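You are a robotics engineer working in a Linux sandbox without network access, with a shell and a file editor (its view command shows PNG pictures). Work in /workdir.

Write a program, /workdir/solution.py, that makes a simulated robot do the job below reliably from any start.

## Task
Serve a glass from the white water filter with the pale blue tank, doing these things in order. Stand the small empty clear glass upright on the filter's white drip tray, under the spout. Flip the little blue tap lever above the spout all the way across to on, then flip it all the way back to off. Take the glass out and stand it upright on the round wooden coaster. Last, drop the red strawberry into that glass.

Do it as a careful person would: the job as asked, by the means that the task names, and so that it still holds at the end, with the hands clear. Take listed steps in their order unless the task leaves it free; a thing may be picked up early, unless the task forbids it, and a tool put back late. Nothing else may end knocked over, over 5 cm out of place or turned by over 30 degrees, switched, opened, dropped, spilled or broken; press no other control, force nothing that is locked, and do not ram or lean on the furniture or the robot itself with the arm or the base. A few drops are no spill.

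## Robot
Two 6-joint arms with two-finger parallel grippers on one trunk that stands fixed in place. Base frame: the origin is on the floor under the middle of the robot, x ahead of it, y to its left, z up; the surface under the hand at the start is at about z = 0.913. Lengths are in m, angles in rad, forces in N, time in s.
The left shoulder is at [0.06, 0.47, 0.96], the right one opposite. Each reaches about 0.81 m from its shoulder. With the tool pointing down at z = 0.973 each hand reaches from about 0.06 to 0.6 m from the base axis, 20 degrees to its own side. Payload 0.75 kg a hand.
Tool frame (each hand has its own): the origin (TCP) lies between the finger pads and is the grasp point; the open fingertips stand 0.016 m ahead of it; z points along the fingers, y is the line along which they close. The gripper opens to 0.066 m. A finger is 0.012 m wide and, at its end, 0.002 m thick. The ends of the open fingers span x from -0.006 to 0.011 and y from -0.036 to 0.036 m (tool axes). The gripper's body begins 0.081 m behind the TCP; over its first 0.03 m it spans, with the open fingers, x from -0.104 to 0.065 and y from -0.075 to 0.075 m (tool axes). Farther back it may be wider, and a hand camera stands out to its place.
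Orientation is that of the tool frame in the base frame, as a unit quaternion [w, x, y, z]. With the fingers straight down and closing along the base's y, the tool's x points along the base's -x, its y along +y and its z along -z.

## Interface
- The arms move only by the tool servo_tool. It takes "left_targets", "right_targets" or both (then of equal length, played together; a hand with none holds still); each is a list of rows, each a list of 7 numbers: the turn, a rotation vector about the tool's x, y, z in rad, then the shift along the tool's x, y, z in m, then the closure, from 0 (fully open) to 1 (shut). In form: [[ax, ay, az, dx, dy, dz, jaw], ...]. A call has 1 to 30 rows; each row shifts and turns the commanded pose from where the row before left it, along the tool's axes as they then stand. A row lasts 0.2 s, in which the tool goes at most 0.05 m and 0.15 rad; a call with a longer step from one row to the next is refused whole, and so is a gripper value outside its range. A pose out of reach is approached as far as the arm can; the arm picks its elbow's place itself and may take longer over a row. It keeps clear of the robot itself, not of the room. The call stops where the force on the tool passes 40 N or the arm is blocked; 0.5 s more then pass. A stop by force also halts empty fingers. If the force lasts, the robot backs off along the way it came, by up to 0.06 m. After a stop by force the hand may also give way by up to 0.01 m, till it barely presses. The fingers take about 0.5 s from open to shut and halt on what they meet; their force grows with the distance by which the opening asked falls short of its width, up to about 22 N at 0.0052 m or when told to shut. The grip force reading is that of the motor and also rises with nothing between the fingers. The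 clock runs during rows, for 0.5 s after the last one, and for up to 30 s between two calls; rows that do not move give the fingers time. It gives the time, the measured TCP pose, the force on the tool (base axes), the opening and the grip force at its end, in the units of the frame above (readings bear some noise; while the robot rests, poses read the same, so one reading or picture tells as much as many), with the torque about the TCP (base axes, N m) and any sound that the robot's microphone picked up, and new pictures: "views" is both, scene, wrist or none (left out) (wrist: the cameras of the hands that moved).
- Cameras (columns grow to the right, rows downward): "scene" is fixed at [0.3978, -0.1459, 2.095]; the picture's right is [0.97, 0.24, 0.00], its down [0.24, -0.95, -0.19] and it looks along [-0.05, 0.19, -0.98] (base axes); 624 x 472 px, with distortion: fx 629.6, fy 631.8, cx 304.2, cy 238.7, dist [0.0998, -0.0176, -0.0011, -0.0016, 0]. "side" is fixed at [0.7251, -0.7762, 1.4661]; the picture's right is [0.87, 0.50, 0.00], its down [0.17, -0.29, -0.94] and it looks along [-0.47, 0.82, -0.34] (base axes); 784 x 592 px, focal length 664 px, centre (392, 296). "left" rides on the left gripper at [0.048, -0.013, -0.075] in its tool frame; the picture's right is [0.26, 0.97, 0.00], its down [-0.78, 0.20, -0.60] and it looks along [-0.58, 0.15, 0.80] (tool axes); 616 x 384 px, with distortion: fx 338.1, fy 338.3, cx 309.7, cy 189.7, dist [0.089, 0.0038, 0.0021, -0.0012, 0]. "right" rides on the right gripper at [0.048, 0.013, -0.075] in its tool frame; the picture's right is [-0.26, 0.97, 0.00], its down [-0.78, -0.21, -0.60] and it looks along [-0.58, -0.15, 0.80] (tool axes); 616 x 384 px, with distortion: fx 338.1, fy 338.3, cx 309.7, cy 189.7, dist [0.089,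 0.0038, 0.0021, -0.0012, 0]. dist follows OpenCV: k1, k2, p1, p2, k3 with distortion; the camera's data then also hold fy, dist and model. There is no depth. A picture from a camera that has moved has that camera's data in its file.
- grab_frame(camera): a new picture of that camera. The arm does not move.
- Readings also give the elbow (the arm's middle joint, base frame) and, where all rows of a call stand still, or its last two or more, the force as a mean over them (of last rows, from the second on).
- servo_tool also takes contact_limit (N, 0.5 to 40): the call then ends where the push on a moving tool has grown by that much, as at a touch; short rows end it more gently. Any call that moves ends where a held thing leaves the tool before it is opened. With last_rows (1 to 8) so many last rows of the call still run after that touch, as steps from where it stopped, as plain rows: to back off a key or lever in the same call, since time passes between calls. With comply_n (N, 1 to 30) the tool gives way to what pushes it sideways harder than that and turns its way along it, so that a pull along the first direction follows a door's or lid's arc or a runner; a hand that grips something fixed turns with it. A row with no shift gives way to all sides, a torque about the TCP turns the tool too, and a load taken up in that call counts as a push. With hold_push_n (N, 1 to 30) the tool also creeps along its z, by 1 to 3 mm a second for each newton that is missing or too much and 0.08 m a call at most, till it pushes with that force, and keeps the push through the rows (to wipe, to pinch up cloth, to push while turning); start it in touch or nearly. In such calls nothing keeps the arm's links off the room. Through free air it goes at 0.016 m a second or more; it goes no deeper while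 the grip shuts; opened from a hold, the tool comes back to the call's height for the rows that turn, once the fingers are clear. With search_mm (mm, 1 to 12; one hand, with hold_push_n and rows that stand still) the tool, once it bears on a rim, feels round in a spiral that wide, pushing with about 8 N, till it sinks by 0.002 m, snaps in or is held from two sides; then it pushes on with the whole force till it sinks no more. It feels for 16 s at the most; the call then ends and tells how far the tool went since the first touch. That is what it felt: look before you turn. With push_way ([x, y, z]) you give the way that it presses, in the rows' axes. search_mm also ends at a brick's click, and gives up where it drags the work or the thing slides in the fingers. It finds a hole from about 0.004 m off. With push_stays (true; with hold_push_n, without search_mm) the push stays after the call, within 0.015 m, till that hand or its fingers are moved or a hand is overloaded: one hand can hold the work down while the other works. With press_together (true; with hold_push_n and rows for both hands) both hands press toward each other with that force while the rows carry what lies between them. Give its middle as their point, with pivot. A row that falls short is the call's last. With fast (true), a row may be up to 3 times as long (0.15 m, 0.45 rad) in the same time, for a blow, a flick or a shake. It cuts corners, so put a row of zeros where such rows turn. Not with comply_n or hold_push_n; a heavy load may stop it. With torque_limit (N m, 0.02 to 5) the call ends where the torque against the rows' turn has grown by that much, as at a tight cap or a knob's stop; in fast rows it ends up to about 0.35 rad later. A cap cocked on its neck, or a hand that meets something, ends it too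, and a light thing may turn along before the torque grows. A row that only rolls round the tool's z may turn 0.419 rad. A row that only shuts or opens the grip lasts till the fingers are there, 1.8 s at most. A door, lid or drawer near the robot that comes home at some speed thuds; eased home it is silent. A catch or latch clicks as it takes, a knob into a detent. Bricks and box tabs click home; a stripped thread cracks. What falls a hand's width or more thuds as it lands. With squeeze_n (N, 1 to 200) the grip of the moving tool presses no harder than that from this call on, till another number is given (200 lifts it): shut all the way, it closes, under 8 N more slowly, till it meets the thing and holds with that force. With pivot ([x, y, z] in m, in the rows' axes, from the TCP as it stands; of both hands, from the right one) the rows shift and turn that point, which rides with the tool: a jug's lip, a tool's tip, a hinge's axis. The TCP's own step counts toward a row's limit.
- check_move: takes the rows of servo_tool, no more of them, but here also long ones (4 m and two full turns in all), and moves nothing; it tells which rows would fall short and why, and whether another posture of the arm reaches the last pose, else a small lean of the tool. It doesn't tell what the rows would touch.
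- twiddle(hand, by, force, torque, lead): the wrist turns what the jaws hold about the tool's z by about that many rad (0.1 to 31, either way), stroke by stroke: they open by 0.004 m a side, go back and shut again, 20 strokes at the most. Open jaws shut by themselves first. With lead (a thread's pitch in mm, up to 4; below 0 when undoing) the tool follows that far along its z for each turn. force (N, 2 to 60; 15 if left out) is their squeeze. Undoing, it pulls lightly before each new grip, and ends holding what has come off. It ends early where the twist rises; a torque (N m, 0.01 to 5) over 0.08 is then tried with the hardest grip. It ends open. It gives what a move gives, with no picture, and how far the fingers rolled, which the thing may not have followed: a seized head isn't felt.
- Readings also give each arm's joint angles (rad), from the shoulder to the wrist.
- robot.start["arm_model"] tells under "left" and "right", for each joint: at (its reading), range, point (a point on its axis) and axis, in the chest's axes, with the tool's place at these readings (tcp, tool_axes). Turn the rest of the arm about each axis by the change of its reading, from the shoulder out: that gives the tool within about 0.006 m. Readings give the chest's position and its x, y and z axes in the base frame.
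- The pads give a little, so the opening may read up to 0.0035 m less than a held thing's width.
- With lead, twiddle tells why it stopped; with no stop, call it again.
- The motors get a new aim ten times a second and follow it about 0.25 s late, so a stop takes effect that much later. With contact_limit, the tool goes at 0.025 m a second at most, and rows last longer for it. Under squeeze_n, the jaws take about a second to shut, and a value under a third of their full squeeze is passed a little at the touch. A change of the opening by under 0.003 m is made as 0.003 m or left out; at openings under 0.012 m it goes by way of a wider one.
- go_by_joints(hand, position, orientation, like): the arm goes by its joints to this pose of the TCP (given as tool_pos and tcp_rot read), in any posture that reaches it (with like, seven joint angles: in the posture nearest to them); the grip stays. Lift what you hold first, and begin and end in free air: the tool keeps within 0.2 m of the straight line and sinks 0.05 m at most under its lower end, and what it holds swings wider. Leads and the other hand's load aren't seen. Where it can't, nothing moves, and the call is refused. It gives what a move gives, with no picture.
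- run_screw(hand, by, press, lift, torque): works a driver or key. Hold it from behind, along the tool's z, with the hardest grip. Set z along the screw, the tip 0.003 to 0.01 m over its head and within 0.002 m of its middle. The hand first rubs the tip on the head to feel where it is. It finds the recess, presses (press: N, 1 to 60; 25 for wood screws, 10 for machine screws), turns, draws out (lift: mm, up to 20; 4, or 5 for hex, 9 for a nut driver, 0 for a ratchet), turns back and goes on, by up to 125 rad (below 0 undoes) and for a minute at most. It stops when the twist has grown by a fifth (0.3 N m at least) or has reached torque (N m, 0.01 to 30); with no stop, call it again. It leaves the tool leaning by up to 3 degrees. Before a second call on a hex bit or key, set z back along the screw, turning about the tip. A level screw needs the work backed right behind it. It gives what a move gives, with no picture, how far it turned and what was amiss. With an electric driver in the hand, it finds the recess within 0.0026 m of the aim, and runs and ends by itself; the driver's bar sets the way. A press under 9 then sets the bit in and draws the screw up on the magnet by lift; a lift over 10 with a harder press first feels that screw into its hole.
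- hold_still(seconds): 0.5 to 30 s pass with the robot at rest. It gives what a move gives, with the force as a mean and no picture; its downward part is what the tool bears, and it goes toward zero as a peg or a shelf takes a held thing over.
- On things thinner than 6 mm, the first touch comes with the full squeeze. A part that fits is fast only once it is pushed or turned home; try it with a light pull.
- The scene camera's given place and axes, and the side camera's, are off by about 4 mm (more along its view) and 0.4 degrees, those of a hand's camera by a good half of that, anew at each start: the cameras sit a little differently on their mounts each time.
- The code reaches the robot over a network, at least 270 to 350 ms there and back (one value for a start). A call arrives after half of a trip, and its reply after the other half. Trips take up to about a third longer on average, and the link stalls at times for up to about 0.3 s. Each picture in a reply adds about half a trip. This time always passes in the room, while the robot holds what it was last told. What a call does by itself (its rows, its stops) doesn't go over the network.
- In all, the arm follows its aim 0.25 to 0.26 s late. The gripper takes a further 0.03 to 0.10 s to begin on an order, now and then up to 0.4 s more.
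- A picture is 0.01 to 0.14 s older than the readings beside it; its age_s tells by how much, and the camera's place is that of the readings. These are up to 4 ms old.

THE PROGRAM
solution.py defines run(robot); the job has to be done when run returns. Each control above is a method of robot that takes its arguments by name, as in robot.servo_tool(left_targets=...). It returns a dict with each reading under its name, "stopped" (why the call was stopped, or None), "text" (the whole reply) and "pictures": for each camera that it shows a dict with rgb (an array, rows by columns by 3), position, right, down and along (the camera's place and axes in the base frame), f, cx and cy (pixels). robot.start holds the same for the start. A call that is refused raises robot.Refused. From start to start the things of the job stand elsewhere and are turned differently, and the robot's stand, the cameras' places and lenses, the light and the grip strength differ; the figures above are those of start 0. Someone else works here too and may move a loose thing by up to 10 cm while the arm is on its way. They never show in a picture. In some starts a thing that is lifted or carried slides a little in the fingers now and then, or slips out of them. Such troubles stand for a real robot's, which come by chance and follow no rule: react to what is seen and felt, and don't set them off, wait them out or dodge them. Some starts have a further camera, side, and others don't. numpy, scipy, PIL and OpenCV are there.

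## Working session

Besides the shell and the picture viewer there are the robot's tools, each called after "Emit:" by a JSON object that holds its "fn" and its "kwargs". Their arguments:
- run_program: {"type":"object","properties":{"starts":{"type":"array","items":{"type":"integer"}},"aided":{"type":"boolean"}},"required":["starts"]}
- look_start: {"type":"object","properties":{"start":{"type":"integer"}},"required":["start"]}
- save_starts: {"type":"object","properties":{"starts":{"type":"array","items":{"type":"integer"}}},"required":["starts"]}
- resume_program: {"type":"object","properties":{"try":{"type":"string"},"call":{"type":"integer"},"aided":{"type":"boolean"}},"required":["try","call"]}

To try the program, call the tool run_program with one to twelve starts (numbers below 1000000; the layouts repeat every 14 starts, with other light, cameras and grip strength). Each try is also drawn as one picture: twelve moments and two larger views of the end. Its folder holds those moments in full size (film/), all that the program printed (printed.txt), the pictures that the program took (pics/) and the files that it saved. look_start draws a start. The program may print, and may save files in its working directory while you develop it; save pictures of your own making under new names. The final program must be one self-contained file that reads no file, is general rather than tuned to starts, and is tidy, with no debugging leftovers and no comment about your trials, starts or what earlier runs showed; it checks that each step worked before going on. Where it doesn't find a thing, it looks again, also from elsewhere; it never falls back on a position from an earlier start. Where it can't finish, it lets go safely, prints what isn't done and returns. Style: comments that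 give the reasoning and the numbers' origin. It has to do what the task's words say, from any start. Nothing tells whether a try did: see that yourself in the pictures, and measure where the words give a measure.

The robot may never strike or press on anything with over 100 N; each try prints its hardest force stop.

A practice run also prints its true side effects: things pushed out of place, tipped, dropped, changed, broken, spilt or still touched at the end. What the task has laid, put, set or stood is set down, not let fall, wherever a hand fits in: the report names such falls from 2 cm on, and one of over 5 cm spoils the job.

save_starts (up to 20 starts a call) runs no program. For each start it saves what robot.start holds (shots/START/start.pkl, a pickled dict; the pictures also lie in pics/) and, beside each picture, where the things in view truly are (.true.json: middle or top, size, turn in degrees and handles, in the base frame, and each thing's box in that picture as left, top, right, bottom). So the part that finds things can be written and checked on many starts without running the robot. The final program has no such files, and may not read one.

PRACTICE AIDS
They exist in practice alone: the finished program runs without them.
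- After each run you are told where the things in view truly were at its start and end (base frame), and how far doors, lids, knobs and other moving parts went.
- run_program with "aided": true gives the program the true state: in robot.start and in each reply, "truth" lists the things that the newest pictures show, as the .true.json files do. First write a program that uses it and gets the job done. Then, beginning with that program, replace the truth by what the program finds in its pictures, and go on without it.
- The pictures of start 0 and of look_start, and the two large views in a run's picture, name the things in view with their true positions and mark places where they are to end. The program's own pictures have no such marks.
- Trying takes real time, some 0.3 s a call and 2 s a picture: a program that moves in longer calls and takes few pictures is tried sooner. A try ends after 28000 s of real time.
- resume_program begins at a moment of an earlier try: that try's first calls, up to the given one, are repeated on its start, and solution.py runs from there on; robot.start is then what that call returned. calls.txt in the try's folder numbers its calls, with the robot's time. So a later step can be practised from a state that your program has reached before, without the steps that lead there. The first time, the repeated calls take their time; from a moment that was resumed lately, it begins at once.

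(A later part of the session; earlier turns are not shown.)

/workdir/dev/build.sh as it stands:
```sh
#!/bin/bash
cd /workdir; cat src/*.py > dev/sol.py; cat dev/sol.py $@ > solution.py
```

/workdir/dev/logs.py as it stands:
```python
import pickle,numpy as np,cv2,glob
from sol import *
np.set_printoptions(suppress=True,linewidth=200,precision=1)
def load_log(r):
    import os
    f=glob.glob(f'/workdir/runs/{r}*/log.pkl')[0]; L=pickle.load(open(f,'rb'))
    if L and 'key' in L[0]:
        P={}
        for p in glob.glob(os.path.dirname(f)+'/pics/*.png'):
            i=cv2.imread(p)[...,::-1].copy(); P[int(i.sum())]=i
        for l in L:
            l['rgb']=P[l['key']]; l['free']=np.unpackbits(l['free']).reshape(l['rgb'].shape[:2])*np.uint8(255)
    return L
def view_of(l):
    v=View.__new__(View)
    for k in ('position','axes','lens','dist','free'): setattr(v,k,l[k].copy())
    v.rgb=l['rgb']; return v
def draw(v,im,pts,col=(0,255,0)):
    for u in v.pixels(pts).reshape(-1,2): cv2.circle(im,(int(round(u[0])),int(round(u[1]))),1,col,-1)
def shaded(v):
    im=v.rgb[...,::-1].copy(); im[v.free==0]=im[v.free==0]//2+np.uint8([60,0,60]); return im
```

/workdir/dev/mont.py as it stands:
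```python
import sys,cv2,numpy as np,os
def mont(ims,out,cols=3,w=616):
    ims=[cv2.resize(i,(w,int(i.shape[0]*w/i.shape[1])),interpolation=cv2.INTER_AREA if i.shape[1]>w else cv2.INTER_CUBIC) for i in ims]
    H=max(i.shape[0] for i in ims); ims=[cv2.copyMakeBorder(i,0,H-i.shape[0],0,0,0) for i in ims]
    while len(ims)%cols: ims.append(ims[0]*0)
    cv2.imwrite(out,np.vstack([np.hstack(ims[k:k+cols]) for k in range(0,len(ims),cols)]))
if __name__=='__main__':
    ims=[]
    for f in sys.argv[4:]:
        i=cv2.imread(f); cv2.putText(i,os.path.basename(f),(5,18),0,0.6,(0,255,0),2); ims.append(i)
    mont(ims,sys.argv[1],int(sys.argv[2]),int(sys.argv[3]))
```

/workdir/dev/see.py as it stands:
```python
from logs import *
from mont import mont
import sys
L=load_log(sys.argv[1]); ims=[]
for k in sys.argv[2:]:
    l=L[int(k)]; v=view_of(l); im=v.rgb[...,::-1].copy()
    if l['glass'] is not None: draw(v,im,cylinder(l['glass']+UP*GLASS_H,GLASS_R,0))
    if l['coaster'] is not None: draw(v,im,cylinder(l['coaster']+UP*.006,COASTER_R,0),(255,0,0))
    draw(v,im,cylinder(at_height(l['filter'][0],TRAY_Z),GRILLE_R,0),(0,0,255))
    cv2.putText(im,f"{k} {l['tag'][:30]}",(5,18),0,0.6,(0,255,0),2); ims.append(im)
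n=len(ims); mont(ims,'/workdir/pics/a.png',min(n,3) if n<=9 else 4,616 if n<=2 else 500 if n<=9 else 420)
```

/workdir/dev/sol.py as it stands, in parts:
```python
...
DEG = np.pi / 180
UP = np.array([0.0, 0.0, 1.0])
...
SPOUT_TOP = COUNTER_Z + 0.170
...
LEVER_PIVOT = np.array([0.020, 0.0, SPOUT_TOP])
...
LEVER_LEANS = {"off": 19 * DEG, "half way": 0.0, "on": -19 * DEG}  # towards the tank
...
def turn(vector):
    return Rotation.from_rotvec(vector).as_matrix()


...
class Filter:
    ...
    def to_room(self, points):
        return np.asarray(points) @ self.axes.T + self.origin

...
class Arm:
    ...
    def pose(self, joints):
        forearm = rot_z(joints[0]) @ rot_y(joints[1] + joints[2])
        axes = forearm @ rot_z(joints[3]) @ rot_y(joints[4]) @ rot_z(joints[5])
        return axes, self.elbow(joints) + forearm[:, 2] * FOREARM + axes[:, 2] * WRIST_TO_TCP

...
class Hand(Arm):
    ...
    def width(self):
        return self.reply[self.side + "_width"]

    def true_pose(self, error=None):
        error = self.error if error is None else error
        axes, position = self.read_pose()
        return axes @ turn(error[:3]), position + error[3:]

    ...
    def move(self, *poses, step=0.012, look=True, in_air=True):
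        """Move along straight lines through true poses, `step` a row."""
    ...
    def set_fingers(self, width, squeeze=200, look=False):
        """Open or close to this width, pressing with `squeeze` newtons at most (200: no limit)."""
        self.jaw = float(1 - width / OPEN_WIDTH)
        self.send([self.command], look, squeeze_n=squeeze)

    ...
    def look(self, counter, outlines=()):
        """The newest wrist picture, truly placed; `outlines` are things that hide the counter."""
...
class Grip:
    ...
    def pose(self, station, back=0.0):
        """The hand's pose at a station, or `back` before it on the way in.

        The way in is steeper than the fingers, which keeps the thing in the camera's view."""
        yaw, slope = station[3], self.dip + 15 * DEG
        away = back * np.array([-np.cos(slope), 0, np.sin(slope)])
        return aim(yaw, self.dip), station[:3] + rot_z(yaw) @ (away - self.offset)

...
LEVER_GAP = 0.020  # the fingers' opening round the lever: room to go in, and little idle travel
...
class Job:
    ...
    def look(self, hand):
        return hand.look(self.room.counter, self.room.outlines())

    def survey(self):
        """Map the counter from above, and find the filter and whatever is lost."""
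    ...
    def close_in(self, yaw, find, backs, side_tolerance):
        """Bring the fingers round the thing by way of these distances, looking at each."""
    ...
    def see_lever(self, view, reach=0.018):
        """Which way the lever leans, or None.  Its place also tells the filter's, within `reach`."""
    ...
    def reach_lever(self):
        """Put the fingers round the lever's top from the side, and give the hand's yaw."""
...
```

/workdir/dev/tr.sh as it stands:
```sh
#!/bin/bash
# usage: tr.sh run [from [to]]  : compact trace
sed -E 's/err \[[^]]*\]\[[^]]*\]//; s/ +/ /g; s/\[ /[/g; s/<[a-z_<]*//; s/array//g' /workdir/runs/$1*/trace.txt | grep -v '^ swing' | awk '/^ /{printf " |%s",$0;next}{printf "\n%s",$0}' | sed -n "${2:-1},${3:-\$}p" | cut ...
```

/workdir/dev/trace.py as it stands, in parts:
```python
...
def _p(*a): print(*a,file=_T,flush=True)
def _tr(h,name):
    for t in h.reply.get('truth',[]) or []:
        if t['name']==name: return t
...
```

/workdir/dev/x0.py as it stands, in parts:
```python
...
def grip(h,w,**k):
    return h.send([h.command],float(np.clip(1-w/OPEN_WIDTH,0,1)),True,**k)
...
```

Emit:
{"fn": "run_program", "kwargs": {"starts": [4,7,104], "aided": true}}

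```text
start 4: the program ran to its end; ended at 120 s after 54 calls; force stops 0; side effects: spilled 443 ml or g; water filter tap is still touched; something was spilt; picture: runs/017_start4/film.png
truly, at the start (base frame, m): juice glass middle [0.546, -0.117, 0.956], turned -53.0 degrees; water filter stand top [0.5, 0.1, 0.929], turned -90.0 degrees; water filter tap middle [0.524, 0.1, 1.094], turned to -0.0 degrees (shut 0.0, open 38.0); coaster middle [0.306, -0.222, 0.916], turned 159.0 degrees; strawberry middle [0.313, -0.126, 0.93], turned -143.0 degrees; lemon half middle [0.4, -0.65, 0.931], turned -90.0 degrees; batter jug middle [0.59, 0.394, 0.973], turned -120.0 degrees; orange half middle [0.4, -0.75, 0.931], turned -90.0 degrees; water pitcher middle [0.614, -0.337, 0.998], turned -110.0 degrees; grounds cup middle [0.62, -0.5, 0.938], turned -90.0 degrees; teaspoon middle [0.608, -0.62, 0.918], turned -82.0 degrees
truly, at the end (base frame, m): juice glass middle [0.546, -0.117, 0.956], turned -53.0 degrees; water filter stand top [0.499, 0.102, 0.929], turned -89.0 degrees; water filter tap middle [0.523, 0.102, 1.094], turned to -0.0 degrees (shut 0.0, open 38.0); coaster middle [0.306, -0.222, 0.916], turned 159.0 degrees; strawberry middle [0.313, -0.126, 0.93], turned -143.0 degrees; filter tank middle [0.634, 0.103, 1.158], turned -89.0 degrees; water filter middle [0.569, 0.103, 0.998], turned -89.0 degrees; lemon half middle [0.4, -0.65, 0.931], turned -90.0 degrees; batter jug middle [0.59, 0.394, 0.973], turned -120.0 degrees; citrus press middle [0.84, 0.01, 1.039], turned -90.0 degrees; waffle iron lid middle [0.818, 0.31, 0.995], turned to -0.0 degrees (shut 0.0, open 100.0); orange half middle [0.4, -0.75, 0.931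], turned -90.0 degrees; water pitcher middle [0.614, -0.337, 0.998], turned -110.0 degrees; grounds cup middle [0.62, -0.5, 0.938], turned -90.0 degrees; waffle iron middle [0.821, 0.31, 0.945], turned -90.0 degrees; citrus press lever middle [0.871, 0.01, 1.316], turned to -74.5 degrees (shut -75.0, open 0.0)
truly, parts that move: water filter tap turns from 0 (shut) to 38 (open) degrees: -0 at the start, -0 to 38 on the way, -0 at the end; waffle iron switch turns from 0 (shut) to 38 (open) degrees: 0 at the start, 0 to 0 on the way, 0 at the end; waffle iron lid turns from 0 (shut) to 100 (open) degrees: -0 at the start, -0 to -0 on the way, -0 at the end; citrus press lever turns from -75 (shut) to 0 (open) degrees: -74.5 at the start, -74.5 to -74.5 on the way, -74.5 at the end

start 7: the program ran to its end; ended at 88 s after 37 calls; force stops 0; side effects: spilled 314 ml or g; water filter is still touched; water filter tap is still touched; something was spilt; picture: runs/017_start7/film.png
truly, at the start (base frame, m): juice glass middle [0.583, 0.149, 0.956], turned 49.0 degrees; water filter stand top [0.5, 0.3, 0.929], turned -90.0 degrees; water filter tap middle [0.524, 0.3, 1.094], turned to -0.0 degrees (shut 0.0, open 38.0); coaster middle [0.385, -0.112, 0.916], turned 146.0 degrees; strawberry middle [0.357, 0.132, 0.93], turned 130.0 degrees; lemon half middle [0.4, -0.45, 0.931], turned -90.0 degrees; orange half middle [0.4, -0.55, 0.931], turned -90.0 degrees; orange half middle [0.4, -0.65, 0.931], turned -90.0 degrees; filter tank middle [0.633, 0.3, 1.158], turned -90.0 degrees; batter jug middle [0.59, 0.594, 0.973], turned -120.0 degrees; mug middle [0.579, -0.643, 0.961], turned -130.0 degrees; water filter middle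 [0.57, 0.3, 0.998], turned -90.0 degrees; teaspoon middle [0.608, -0.42, 0.918], turned -82.0 degrees; coffee bean jar middle [0.67, -0.51, 0.973], turned -90.0 degrees; grounds cup middle [0.62, -0.3, 0.938], turned -90.0 degrees; waffle iron switch middle [0.684, 0.489, 0.935], turned to 0.0 degrees (shut 0.0, open 38.0)
truly, at the end (base frame, m): juice glass middle [0.583, 0.149, 0.956], turned 49.0 degrees; water filter stand top [0.499, 0.307, 0.929], turned -91.0 degrees; water filter tap middle [0.522, 0.306, 1.094], turned to -0.0 degrees (shut 0.0, open 38.0); coaster middle [0.385, -0.112, 0.916], turned 146.0 degrees; strawberry middle [0.357, 0.132, 0.93], turned 130.0 degrees; filter tank middle [0.631, 0.303, 1.158], turned -91.0 degrees; water filter middle [0.569, 0.305, 0.998], turned -91.0 degrees; lemon half middle [0.4, -0.45, 0.931], turned -90.0 degrees; orange half middle [0.4, -0.55, 0.931], turned -90.0 degrees; orange half middle [0.4, -0.65, 0.931], turned -90.0 degrees; batter jug middle [0.59, 0.594, 0.973], turned -120.0 degrees; waffle iron lid middle [0.818, 0.51, 0.995], turned to -0.0 degrees (shut 0.0, open 100.0); citrus press middle [0.84, 0.21, 1.039], turned -90.0 degrees; mug middle [0.579, -0.643, 0.961], turned -130.0 degrees; waffle iron middle [0.821, 0.51, 0.945], turned -90.0 degrees; teaspoon middle [0.608, -0.42, 0.918], turned -82.0 degrees
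truly, parts that move: water filter tap turns from 0 (shut) to 38 (open) degrees: -0 at the start, -0 to 38 on the way, -0 at the end; waffle iron switch turns from 0 (shut) to 38 (open) degrees: 0 at the start, 0 to 0 on the way, 0 at the end; waffle iron lid turns from 0 (shut) to 100 (open) degrees: -0 at the start, -0 to -0 on the way, -0 at the end

start 104: the program ran to its end; ended at 89 s after 37 calls; force stops 0; side effects: spilled 320 ml or g; water filter tap is still touched; something was spilt; picture: runs/017_start104/film.png
truly, at the start (base frame, m): juice glass middle [0.465, -0.135, 0.956], turned 67.0 degrees; water filter stand top [0.5, 0.1, 0.929], turned -90.0 degrees; water filter tap middle [0.524, 0.1, 1.094], turned to -0.0 degrees (shut 0.0, open 38.0); coaster middle [0.349, -0.299, 0.916], turned -11.0 degrees; strawberry middle [0.389, -0.009, 0.93], turned 115.0 degrees; lemon half middle [0.4, -0.65, 0.931], turned -90.0 degrees; batter jug middle [0.59, 0.394, 0.973], turned -120.0 degrees; orange half middle [0.4, -0.75, 0.931], turned -90.0 degrees; water pitcher middle [0.614, -0.337, 0.998], turned -110.0 degrees; grounds cup middle [0.62, -0.5, 0.938], turned -90.0 degrees; teaspoon middle [0.608, -0.62, 0.918], turned -82.0 degrees
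truly, at the end (base frame, m): juice glass middle [0.465, -0.135, 0.956], turned 67.0 degrees; water filter stand top [0.498, 0.102, 0.929], turned -91.0 degrees; water filter tap middle [0.522, 0.102, 1.094], turned to -0.0 degrees (shut 0.0, open 38.0); coaster middle [0.349, -0.299, 0.916], turned -11.0 degrees; strawberry middle [0.389, -0.009, 0.93], turned 115.0 degrees; filter tank middle [0.631, 0.101, 1.158], turned -90.0 degrees; water filter middle [0.568, 0.102, 0.998], turned -91.0 degrees; lemon half middle [0.4, -0.65, 0.931], turned -90.0 degrees; batter jug middle [0.59, 0.394, 0.973], turned -120.0 degrees; citrus press middle [0.84, 0.01, 1.039], turned -90.0 degrees; waffle iron lid middle [0.818, 0.31, 0.995], turned to -0.0 degrees (shut 0.0, open 100.0); orange half middle [0.4, -0.75, 0.931], turned -90.0 degrees; water pitcher middle [0.614, -0.337, 0.998], turned -110.0 degrees; grounds cup middle [0.62, -0.5, 0.938], turned -90.0 degrees; waffle iron middle [0.821, 0.31, 0.945], turned -90.0 degrees; citrus press lever middle [0.871, 0.01, 1.316], turned to -74.6 degrees (shut -75.0, open 0.0)
truly, parts that move: water filter tap turns from 0 (shut) to 38 (open) degrees: -0 at the start, -0 to 38 on the way, -0 at the end; waffle iron switch turns from 0 (shut) to 38 (open) degrees: 0 at the start, 0 to 0 on the way, 0 at the end; waffle iron lid turns from 0 (shut) to 100 (open) degrees: -0 at the start, -0 to -0 on the way, -0 at the end; citrus press lever turns from -75 (shut) to 0 (open) degrees: -74.6 at the start, -74.6 to -74.6 on the way, -74.6 at the end
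```

```bash
cd /workdir && for d in runs/017*; do echo $d; grep '^X' $d/trace.txt; done
```

```text
runs/017_start104
X 16 12 on5:38on(m-5,z12,g1.9) off9:-0of(m-7,z14,g1.9) slid [0. 0.]
X 13 12 on5:38on(m-6,z11,g1.6) off9:-0of(m-8,z13,g2.1) slid [0. 0.]
X 16 18 on5:38on(m-4,z15,g0.7) off9:-0of(m-6,z16,g1.0) slid [0. 0.]
X 13 18 on5:38on(m-5,z12,g0.7) off9:-0?(m-7,z14,g1.3) slid [0. 0.]
X 19 12 on5:38on(m-4,z18,g1.6) off9:-0of(m-6,z19,g1.6) slid [0. 1.]
X 16 6 on5:38on(m-5,z17,g1.6) off9:-0of(m-7,z17,g2.1) slid [0. 1.]
X 11 15 on5:38on(m-5,z11,g2.2) off9:-0of(m-9,z13,g1.0) slid [-1.  1.]
X 15 15 on5:38on(m-4,z16,g1.5) off9:-0of(m-7,z17,g1.8) slid [-2.  2.]
X 15 15 on5:38on(m-4,z14,g1.3) off9:-0of(m-7,z17,g2.0) slid [-2.  2.]
runs/017_start4
X 16 12 on5:38on(m-5,z13,g2.3) off9:-0of(m-6,z17,g1.6) slid [0. 0.]
X 13 12 on5:38on(m-5,z12,g1.8) off9:-0of(m-7,z15,g2.3) slid [0. 0.]
X 16 18 on5:38on(m-4,z14,g0.8) off9:-0?(m-5,z16,g0.9) slid [0. 0.]
X 13 18 on5:38on(m-4,z13,g1.7) off9:-0?(m-4,z16,g1.1) slid [0. 0.]
X 19 12 on5:38on(m-0,z18,g1.5) off9:33ha(m-8,z20,g2.7) off14:-0of(m-8,z21,g3.1) slid [0. 3.]
X 16 6 on5:18ha(m-4,z16,g1.9) on10:38on(m-4,z18,g2.0) off9:34ha(m-8,z18,g1.5) off14:-0of(m-6,z18,g3.1) slid [0. 6.]
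X 11 15 on5:3ha(m-6,z13,g2.5) on10:2?(m-4,z12,g2.0) on15:2?(m-3,z13,g2.1) on20:1?(m-2,z14,g2.7) off9:-0of(m-6,z17,g1.5) slid [-4.  1.]
X 15 15 on5:1ha(m-6,z13,g2.1) on10:1ha(m-6,z16,g2.0) on15:8?(m-5,z19,g1.3) on20:38?(m-0,z18,g2.5) off9:36ha(m-5,z16,g1.5) off14:23?(m-8,z18,g2.6) off19:-0?(m-7,z17,g2.1) slid [-1.  1.]
X trouble the lever has moved
X 15 15 on5:1ha(m-5,z13,g1.1) on10:13on(m-3,z17,g1.8) on15:38on(m-4,z18,g2.1) off9:37ha(m-6,z17,g2.3) off14:36?(m-7,z15,g1.7) off19:29?(m-7,z16,g2.5) off24:-0?(m-3,z16,g2.2) slid [-1.  2.]
runs/017_start7
X 16 12 on5:38on(m-5,z15,g3.2) off9:-0of(m-8,z17,g3.5) slid [0. 1.]
X 13 12 on5:38on(m-6,z12,g2.9) off9:-0of(m-9,z16,g3.5) slid [-1.  1.]
X 16 18 on5:38on(m-5,z17,g1.7) off9:-0of(m-7,z17,g1.9) slid [-1.  1.]
X 13 18 on5:38on(m-5,z15,g1.7) off9:-0of(m-8,z17,g1.7) slid [-1.  2.]
X 19 12 on5:38on(m-4,z20,g2.4) off9:-0of(m-6,z20,g2.2) slid [0. 2.]
X 16 6 on5:38on(m-5,z16,g2.2) off9:-0of(m-7,z19,g2.5) slid [-1.  4.]
X 11 15 on5:38on(m-5,z13,g1.2) off9:-0of(m-9,z17,g2.0) slid [-2.  5.]
X 15 15 on5:38on(m-5,z13,g2.1) off9:-0of(m-8,z16,g1.8) slid [-2.  5.]
X 15 15 on5:38on(m-5,z15,g0.4) off9:-0of(m-6,z17,g0.9) slid [-1.  6.]
```

```bash
cd /workdir && W=200 dev/tr.sh 017_start4 18 52 | cut -c1-170; cd dev; python3 see.py 017_start4 13 14 18 19 22 25 27 28 31 32 33 34
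```

```text
#13 _run l t38 p [524 90 1099] miss [-5.3 -5.3 0.3] 1.0 F28 w20.2/1 click  | lever None [0.64, 0.4, 0.3] [491.4 92.4 0. ]
X 16 18 on5:38on(m-4,z14,g0.8) off9:-0?(m-5,z16,g0.9) slid [0. 0.]
#14 close_in l t41 p [511 96 1095] miss [4.6 3.4 -1.1] 1.3 F27 w20.4/2  | lever off [0.92, 0.64, 0.51] [491. 92. 0.]
#15 close_in l t43 p [514 93 1096] miss [-1.9 0.6 -0.1] 0.2 F22 w19.4/0  | lever off [0.88, 0.61, 0.52] [491.4 92.4 0. ]
#16 _run l t45 p [501 92 1096] miss [4.3 3.1 0.4] 0.7 F25 w20.4/2 click  | lever on [0.38, 0.56, 0.86] [491. 92.8 0. ]
#17 _run l t49 p [525 90 1099] miss [-4.4 -6.4 3.5] 1.3 F28 w20.2/1 click  | lever None [0.63, 0.4, 0.31] [491. 92.8 0. ]
X 13 18 on5:38on(m-4,z13,g1.7) off9:-0?(m-4,z16,g1.1) slid [0. 0.]
#18 close_in l t52 p [510 95 1098] miss [4. 2.2 -4.2] 1.0 F29 w20.5/2  | lever off [0.88, 0.66, 0.51] [489.4 92.8 0. ]
#19 close_in l t54 p [515 92 1103] miss [0.4 -0.9 0.6] 0.4 F22 w19.4/0  | lever off [0.85, 0.63, 0.51] [490.2 92.8 0. ]
#20 _run l t56 p [496 89 1101] miss [0.1 -0.4 -1.2] 0.5 F24 w20.0/2 click  | lever on [0.25, 0.55, 0.89] [485.4 93.6 0. ]
#21 _run l t58 p [516 90 1103] miss [-7.7 -7.2 0.5] 1.4 F29 w20.6/3  | lever half way [0.56, 0.78, 0.66] [490.6 96. 0. ]
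#22 _run l t60 p [526 92 1104] miss [-7.7 -7. 1.8] 1.2 F30 w21.0/3 click  | lever off [0.78, 0.51, 0.36] [491.8 95.2 0. ]
X 19 12 on5:38on(m-0,z18,g1.5) off9:33ha(m-8,z20,g2.7) off14:-0of(m-8,z21,g3.1) slid [0. 3.]
#23 close_in l t63 p [514 93 1099] miss [-2.6 -1.7 -0.1] 0.7 F25 w19.4/0  | lever off [0.86, 0.63, 0.5] [491.8 94.8 0. ]
#24 _run l t65 p [502 97 1099] miss [4.2 5.4 -0.4] 0.9 F24 w20.4/2  | lever half way [0.53, 0.84, 0.68] [486.6 95.2 0. ]
#25 _run l t67 p [491 97 1101] miss [4.1 4.9 1.7] 1.0 F25 w20.5/2 click  | lever on [0.2, 0.49, 0.89] [481. 96. 0.]
#26 _run l t69 p [511 93 1101] miss [-8.4 -6.2 1.7] 1.1 F24 w20.6/2  | lever half way [0.58, 0.67, 0.54] [486.2 99.2 0. ]
#27 _run l t71 p [524 96 1101] miss [-5.7 -6.6 2.4] 1.2 F26 w20.6/3 click  | lever off [0.74, 0.35, 0.2] [492.2 98. 0. ]
X 16 6 on5:18ha(m-4,z16,g1.9) on10:38on(m-4,z18,g2.0) off9:34ha(m-8,z18,g1.5) off14:-0of(m-6,z18,g3.1) slid [0. 6.]
#28 close_in l t73 p [516 98 1095] miss [-1.6 0.2 1.3] 0.2 F23 w19.4/0  | lever off [0.88, 0.63, 0.53] [491.8 97.6 0. ]
#29 _run l t76 p [503 101 1096] miss [5.9 6.9 1.7] 1.1 F23 w20.6/2  | lever half way [0.65, 0.84, 0.51] [485.4 98.4 0. ]
#30 _run l t78 p [490 101 1095] miss [4.3 6. 1.4] 1.3 F23 w20.6/2  | lever None [0.17, 0.37, 0.56] [485.4 98.4 0. ]
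#31 _run l t79 p [484 100 1096] miss [3.4 5.5 2.1] 1.0 F22 w20.6/2  | lever None [0.02, 0.07, 0.28] [485.4 98.4 0. ]
#32 _run l t81 p [478 100 1097] miss [2.4 5.4 2.6] 0.7 F22 w20.6/3  | lever None [0.04, 0.0, 0.01] [485.4 98.4 0. ]
#33 _run l t84 p [517 96 1100] miss [-6.4 -5.3 5.7] 1.4 F26 w20.3/2  | lever off [0.65, 0.4, 0.29] [487.4 94.8 0. ]
X 11 15 on5:3ha(m-6,z13,g2.5) on10:2?(m-4,z12,g2.0) on15:2?(m-3,z13,g2.1) on20:1?(m-2,z14,g2.7) off9:-0of(m-6,z17,g1.5) slid [-4. 1.]
#34 close_in l t87 p [511 94 1096] miss [-1.5 -0.3 -2.4] 0.6 F23 w19.4/0  | lever off [0.86, 0.61, 0.52] [487.8 93.2 0. ]
#35 _run l t89 p [500 95 1096] miss [6.4 5.5 -2. ] 1.3 F22 w20.5/2  | lever half way [0.66, 0.81, 0.47] [481.8 93.6 0. ]
#36 _run l t91 p [489 97 1099] miss [6.2 6.4 0.6] 1.5 F24 w20.5/2  | lever half way [0.32, 0.66, 0.54] [474.2 91.2 0. ]
#37 _run l t93 p [475 93 1102] miss [5.3 5.3 4.4] 1.3 F21 w20.4/1  | lever None [0.1, 0.25, 0.63] [474.2 91.2 0. ]
#38 _run l t95 p [465 89 1101] miss [0.4 1.6 3. ] 0.6 F23 w20.5/2 click  | lever None [0.0, 0.0, 0.0] [474.2 91.2 0. ]
#39 _run l t98 p [507 90 1099] miss [-5.4 -4.9 1. ] 1.5 F28 w20.4/2  | lever half way [0.57, 0.66, 0.38] [481.8 93.6 0. ]
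#40 _run l t100 p [517 89 1101] miss [-7.7 -7.6 3.1] 1.1 F27 w20.6/3  | lever None [0.62, 0.6, 0.35] [481.8 93.6 0. ]
#41 _run l t102 p [524 91 1100] miss [-6.5 -5.6 1.6] 1.1 F30 w20.6/2 click  | lever None [0.5, 0.21, 0.12] [481.8 93.6 0. ]
X 15 15 on5:1ha(m-6,z13,g2.1) on10:1ha(m-6,z16,g2.0) on15:8?(m-5,z19,g1.3) on20:38?(m-0,z18,g2.5) off9:36ha(m-5,z16,g1.5) off14:23?(m-8,z18,g2.6) off19:-0?(m-7,z17,g2.1) 
```

View /workdir/pics/a.png

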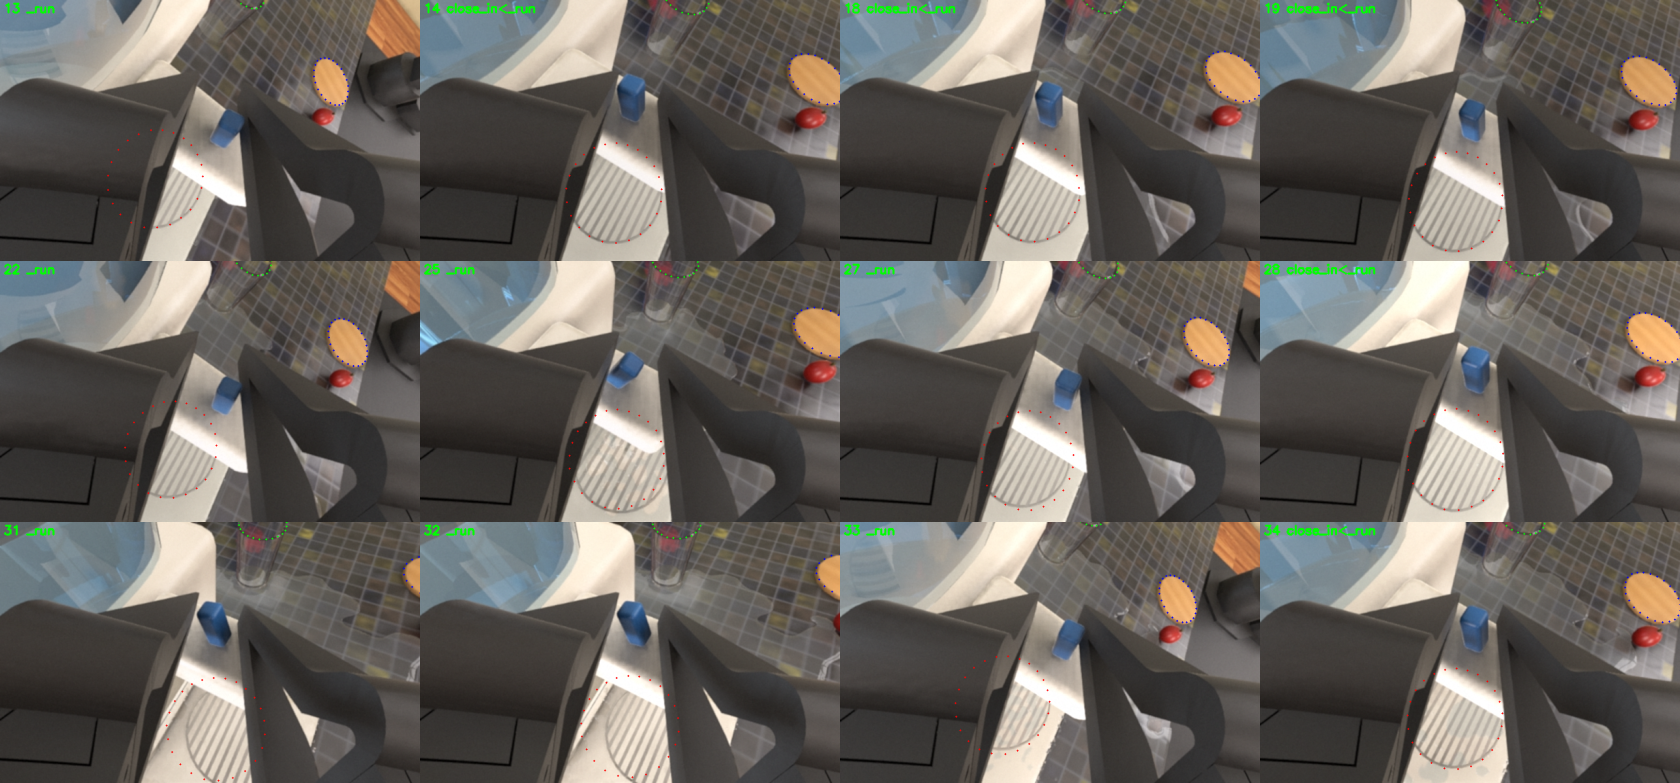

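```bash
cd /workdir && cat > dev/e7.py <<'EOF'

def _run(robot):
    job=Job(robot); job.survey(); room=job.room; place=room.filter; job.flipped_on=True
    yaw=job.reach_lever(); grip=job.grip; hand=grip.hand
    tap=lambda:_tr(hand,'water filter tap') or {}
    p0=np.array(tap()['pivot'])
    for height,roll,past in ((16,15,6),(14,15,6),(16,20,6),(18,15,6),(16,12,8),(20,15,6),(16,15,6),(12,15,6),(16,15,3),(16,15,9),(16,15,6)):
      grip.offset[2]=-height/1000
      try: job.close_in(yaw,job.follow_lever,[0],0.003)
      except Trouble as t: _p('X trouble',t)
      o=[]
      for state in ('on','off'):
        way=place.axes[:,0]*np.sign(LEVER_LEANS[state])
        R=turn(np.cross(UP,way)*roll*DEG)
        for extra in (0,.004):
            foot=place.to_room(LEVER_PIVOT)+way*(past/1000+extra)
            A,p=grip.pose(np.r_[foot,yaw]); hand.jaw=1.0; hand.move((R@A,p),step=0.015,in_air=False); rep=hand.reply
            a=tap().get('now',-9); w=hand.width(); job.look(hand); P=hand.true_pose()[1]; s1=(np.array(tap().get('pivot',p0))-p0)[0]*1e3
            hand.set_fingers(LEVER_GAP,look=True)
            seen=job.see_lever(job.look(hand),0.008); t=tap()
            o.append(f'{state}:{a:.0f}>{t.get("now",-9):.0f}{(seen or "?")[:2]}(w{w*1e3:.0f},m{(P-p)@way*1e3:.0f},z{(P[2]-SPOUT_TOP)*1e3:.0f},s{s1:.0f})')
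            if abs(t.get('now',19)-(38 if state=='on' else 0))<1: break
      _p('X',height,roll,past,*o,'slid',(np.array(t.get('pivot',p0))-p0)[:2]*1e3)
EOF
dev/build.sh dev/trace.py dev/e7.py
```

```text
(no output)
```

Emit:
{"fn": "run_program", "kwargs": {"starts": [4,7], "aided": true}}

```text
start 4: the program ran to its end; ended at 162 s after 64 calls; force stops 0; side effects: spilled 771 ml or g; something was spilt; picture: runs/018_start4/film.png
truly, at the start (base frame, m): juice glass middle [0.546, -0.117, 0.956], turned -53.0 degrees; water filter stand top [0.5, 0.1, 0.929], turned -90.0 degrees; water filter tap middle [0.524, 0.1, 1.094], turned to -0.0 degrees (shut 0.0, open 38.0); coaster middle [0.306, -0.222, 0.916], turned 159.0 degrees; strawberry middle [0.313, -0.126, 0.93], turned -143.0 degrees; lemon half middle [0.4, -0.65, 0.931], turned -90.0 degrees; batter jug middle [0.59, 0.394, 0.973], turned -120.0 degrees; orange half middle [0.4, -0.75, 0.931], turned -90.0 degrees; water pitcher middle [0.614, -0.337, 0.998], turned -110.0 degrees; grounds cup middle [0.62, -0.5, 0.938], turned -90.0 degrees; teaspoon middle [0.608, -0.62, 0.918], turned -82.0 degrees
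truly, at the end (base frame, m): juice glass middle [0.546, -0.117, 0.956], turned -53.0 degrees; water filter stand top [0.487, 0.104, 0.929], turned -89.0 degrees; water filter tap middle [0.511, 0.105, 1.094], turned to 0.1 degrees (shut 0.0, open 38.0); coaster middle [0.306, -0.222, 0.916], turned 159.0 degrees; strawberry middle [0.313, -0.126, 0.93], turned -143.0 degrees; filter tank middle [0.621, 0.106, 1.158], turned -90.0 degrees; water filter middle [0.557, 0.105, 0.998], turned -89.0 degrees; lemon half middle [0.4, -0.65, 0.931], turned -90.0 degrees; batter jug middle [0.59, 0.394, 0.973], turned -120.0 degrees; orange half middle [0.4, -0.75, 0.931], turned -90.0 degrees; waffle iron lid middle [0.818, 0.31, 0.995], turned to -0.0 degrees (shut 0.0, open 100.0); citrus press middle [0.84, 0.01, 1.039], turned -90.0 degrees; water pitcher middle [0.614, -0.337, 0.998], turned -110.0 degrees; grounds cup middle [0.62, -0.5, 0.938], turned -90.0 degrees; waffle iron middle [0.821, 0.31, 0.945], turned -90.0 degrees; teaspoon middle [0.608, -0.62, 0.918], turned -82.0 degrees
truly, parts that move: water filter tap turns from 0 (shut) to 38 (open) degrees: -0 at the start, -0 to 38 on the way, 0.1 at the end; waffle iron switch turns from 0 (shut) to 38 (open) degrees: 0 at the start, 0 to 0 on the way, 0 at the end; waffle iron lid turns from 0 (shut) to 100 (open) degrees: -0 at the start, -0 to -0 on the way, -0 at the end

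start 7: the program ran to its end; ended at 147 s after 64 calls; force stops 0; side effects: spilled 689 ml or g; something was spilt; picture: runs/018_start7/film.png
truly, at the start (base frame, m): juice glass middle [0.583, 0.149, 0.956], turned 49.0 degrees; water filter stand top [0.5, 0.3, 0.929], turned -90.0 degrees; water filter tap middle [0.524, 0.3, 1.094], turned to -0.0 degrees (shut 0.0, open 38.0); coaster middle [0.385, -0.112, 0.916], turned 146.0 degrees; strawberry middle [0.357, 0.132, 0.93], turned 130.0 degrees; lemon half middle [0.4, -0.45, 0.931], turned -90.0 degrees; orange half middle [0.4, -0.55, 0.931], turned -90.0 degrees; orange half middle [0.4, -0.65, 0.931], turned -90.0 degrees; filter tank middle [0.633, 0.3, 1.158], turned -90.0 degrees; batter jug middle [0.59, 0.594, 0.973], turned -120.0 degrees; mug middle [0.579, -0.643, 0.961], turned -130.0 degrees; water filter middle [0.57, 0.3, 0.998], turned -90.0 degrees; teaspoon middle [0.608, -0.42, 0.918], turned -82.0 degrees; coffee bean jar middle [0.67, -0.51, 0.973], turned -90.0 degrees; grounds cup middle [0.62, -0.3, 0.938], turned -90.0 degrees; waffle iron switch middle [0.684, 0.489, 0.935], turned to 0.0 degrees (shut 0.0, open 38.0)
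truly, at the end (base frame, m): juice glass middle [0.583, 0.149, 0.956], turned 49.0 degrees; water filter stand top [0.48, 0.328, 0.929], turned -92.0 degrees; water filter tap middle [0.504, 0.327, 1.094], turned to 0.1 degrees (shut 0.0, open 38.0); coaster middle [0.385, -0.112, 0.916], turned 146.0 degrees; strawberry middle [0.357, 0.132, 0.93], turned 130.0 degrees; filter tank middle [0.612, 0.321, 1.158], turned -93.0 degrees; water filter middle [0.55, 0.325, 0.998], turned -92.0 degrees; lemon half middle [0.4, -0.45, 0.931], turned -90.0 degrees; orange half middle [0.4, -0.55, 0.931], turned -90.0 degrees; orange half middle [0.4, -0.65, 0.931], turned -90.0 degrees; batter jug middle [0.59, 0.594, 0.973], turned -120.0 degrees; waffle iron lid middle [0.818, 0.51, 0.995], turned to -0.0 degrees (shut 0.0, open 100.0); mug middle [0.579, -0.643, 0.961], turned -130.0 degrees; citrus press middle [0.84, 0.21, 1.039], turned -90.0 degrees; teaspoon middle [0.608, -0.42, 0.918], turned -82.0 degrees; waffle iron middle [0.821, 0.51, 0.945], turned -90.0 degrees
truly, parts that move: water filter tap turns from 0 (shut) to 38 (open) degrees: -0 at the start, -0 to 38 on the way, 0.1 at the end; waffle iron switch turns from 0 (shut) to 38 (open) degrees: 0 at the start, 0 to 0 on the way, 0 at the end; waffle iron lid turns from 0 (shut) to 100 (open) degrees: -0 at the start, -0 to -0 on the way, -0 at the end
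```

```bash
cd /workdir && for d in runs/018*; do echo $d; grep '^X' $d/trace.txt; done
```

```text
runs/018_start4
X 16 15 6 on:37>37on(w8,m-2,z13,s-1) off:7>0of(w8,m-3,z14,s-2) slid [-2.  2.]
X 14 15 6 on:37>38on(w8,m-2,z11,s-4) off:7>0of(w8,m-3,z13,s-5) slid [-4.  5.]
X 16 20 6 on:38>38on(w9,m-1,z15,s-5) off:1>-0of(w9,m-0,z18,s-5) slid [-5.  5.]
X 18 15 6 on:38>38on(w9,m-1,z17,s-5) off:6>0of(w9,m-1,z19,s-5) slid [-5.  3.]
X 16 12 8 on:36>38on(w9,m-1,z16,s-8) off:9>0of(w9,m-4,z18,s-6) slid [-6.  2.]
X 20 15 6 on:38>38on(w9,m-0,z17,s-7) off:7>0of(w9,m-2,z20,s-7) slid [-7.  2.]
X 16 15 6 on:38>38on(w9,m-2,z14,s-7) off:7>0of(w9,m-3,z15,s-8) slid [-8.  2.]
X 12 15 6 on:38>38on(w9,m-1,z13,s-10) off:4>0of(w9,m-3,z13,s-10) slid [-10.   4.]
X 16 15 3 on:34>38on(w10,m0,z17,s-10) off:9>0of(w9,m-0,z20,s-10) slid [-10.   4.]
X 16 15 9 on:38>38on(w9,m-0,z18,s-13) off:4>-0of(w9,m-2,z17,s-12) slid [-12.   4.]
X 16 15 6 on:38>38on(w9,m-0,z16,s-13) off:6>0of(w9,m-2,z16,s-13) slid [-13.   5.]
runs/018_start7
X 16 15 6 on:37>38on(w8,m-4,z14,s-1) off:7>0of(w8,m-3,z18,s-1) slid [-1.  1.]
X 14 15 6 on:37>38on(w8,m-3,z12,s-2) off:6>0of(w8,m-3,z16,s-3) slid [-2.  2.]
X 16 20 6 on:37>38on(w8,m-3,z15,s-2) off:2>0of(w7,m-4,z19,s-4) slid [-4.  4.]
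X 18 15 6 on:38>38on(w8,m-3,z17,s-3) off:8>0of(w8,m-4,z20,s-4) slid [-4.  5.]
X 16 12 8 on:35>38on(w8,m-4,z14,s-8) off:10>0of(w8,m-6,z17,s-8) slid [-8.  7.]
X 20 15 6 on:38>38on(w8,m-4,z18,s-8) off:8>0of(w8,m-4,z22,s-10) slid [-10.   9.]
X 16 15 6 on:38>38on(w8,m-4,z14,s-10) off:7>0of(w8,m-4,z17,s-11) slid [-12.  12.]
X 12 15 6 on:36>38on(w8,m-4,z11,s-14) off:7>0of(w8,m-3,z15,s-16) slid [-16.  17.]
X 16 15 3 on:38>38on(w8,m-2,z15,s-13) off:7>0of(w8,m-1,z16,s-17) slid [-17.  21.]
X 16 15 9 on:38>38on(w8,m-2,z17,s-19) off:7>0of(w8,m-3,z17,s-19) slid [-19.  24.]
X 16 15 6 on:38>38on(w8,m-2,z18,s-19) off:7>0of(w8,m-2,z16,s-20) slid [-20.  27.]
```

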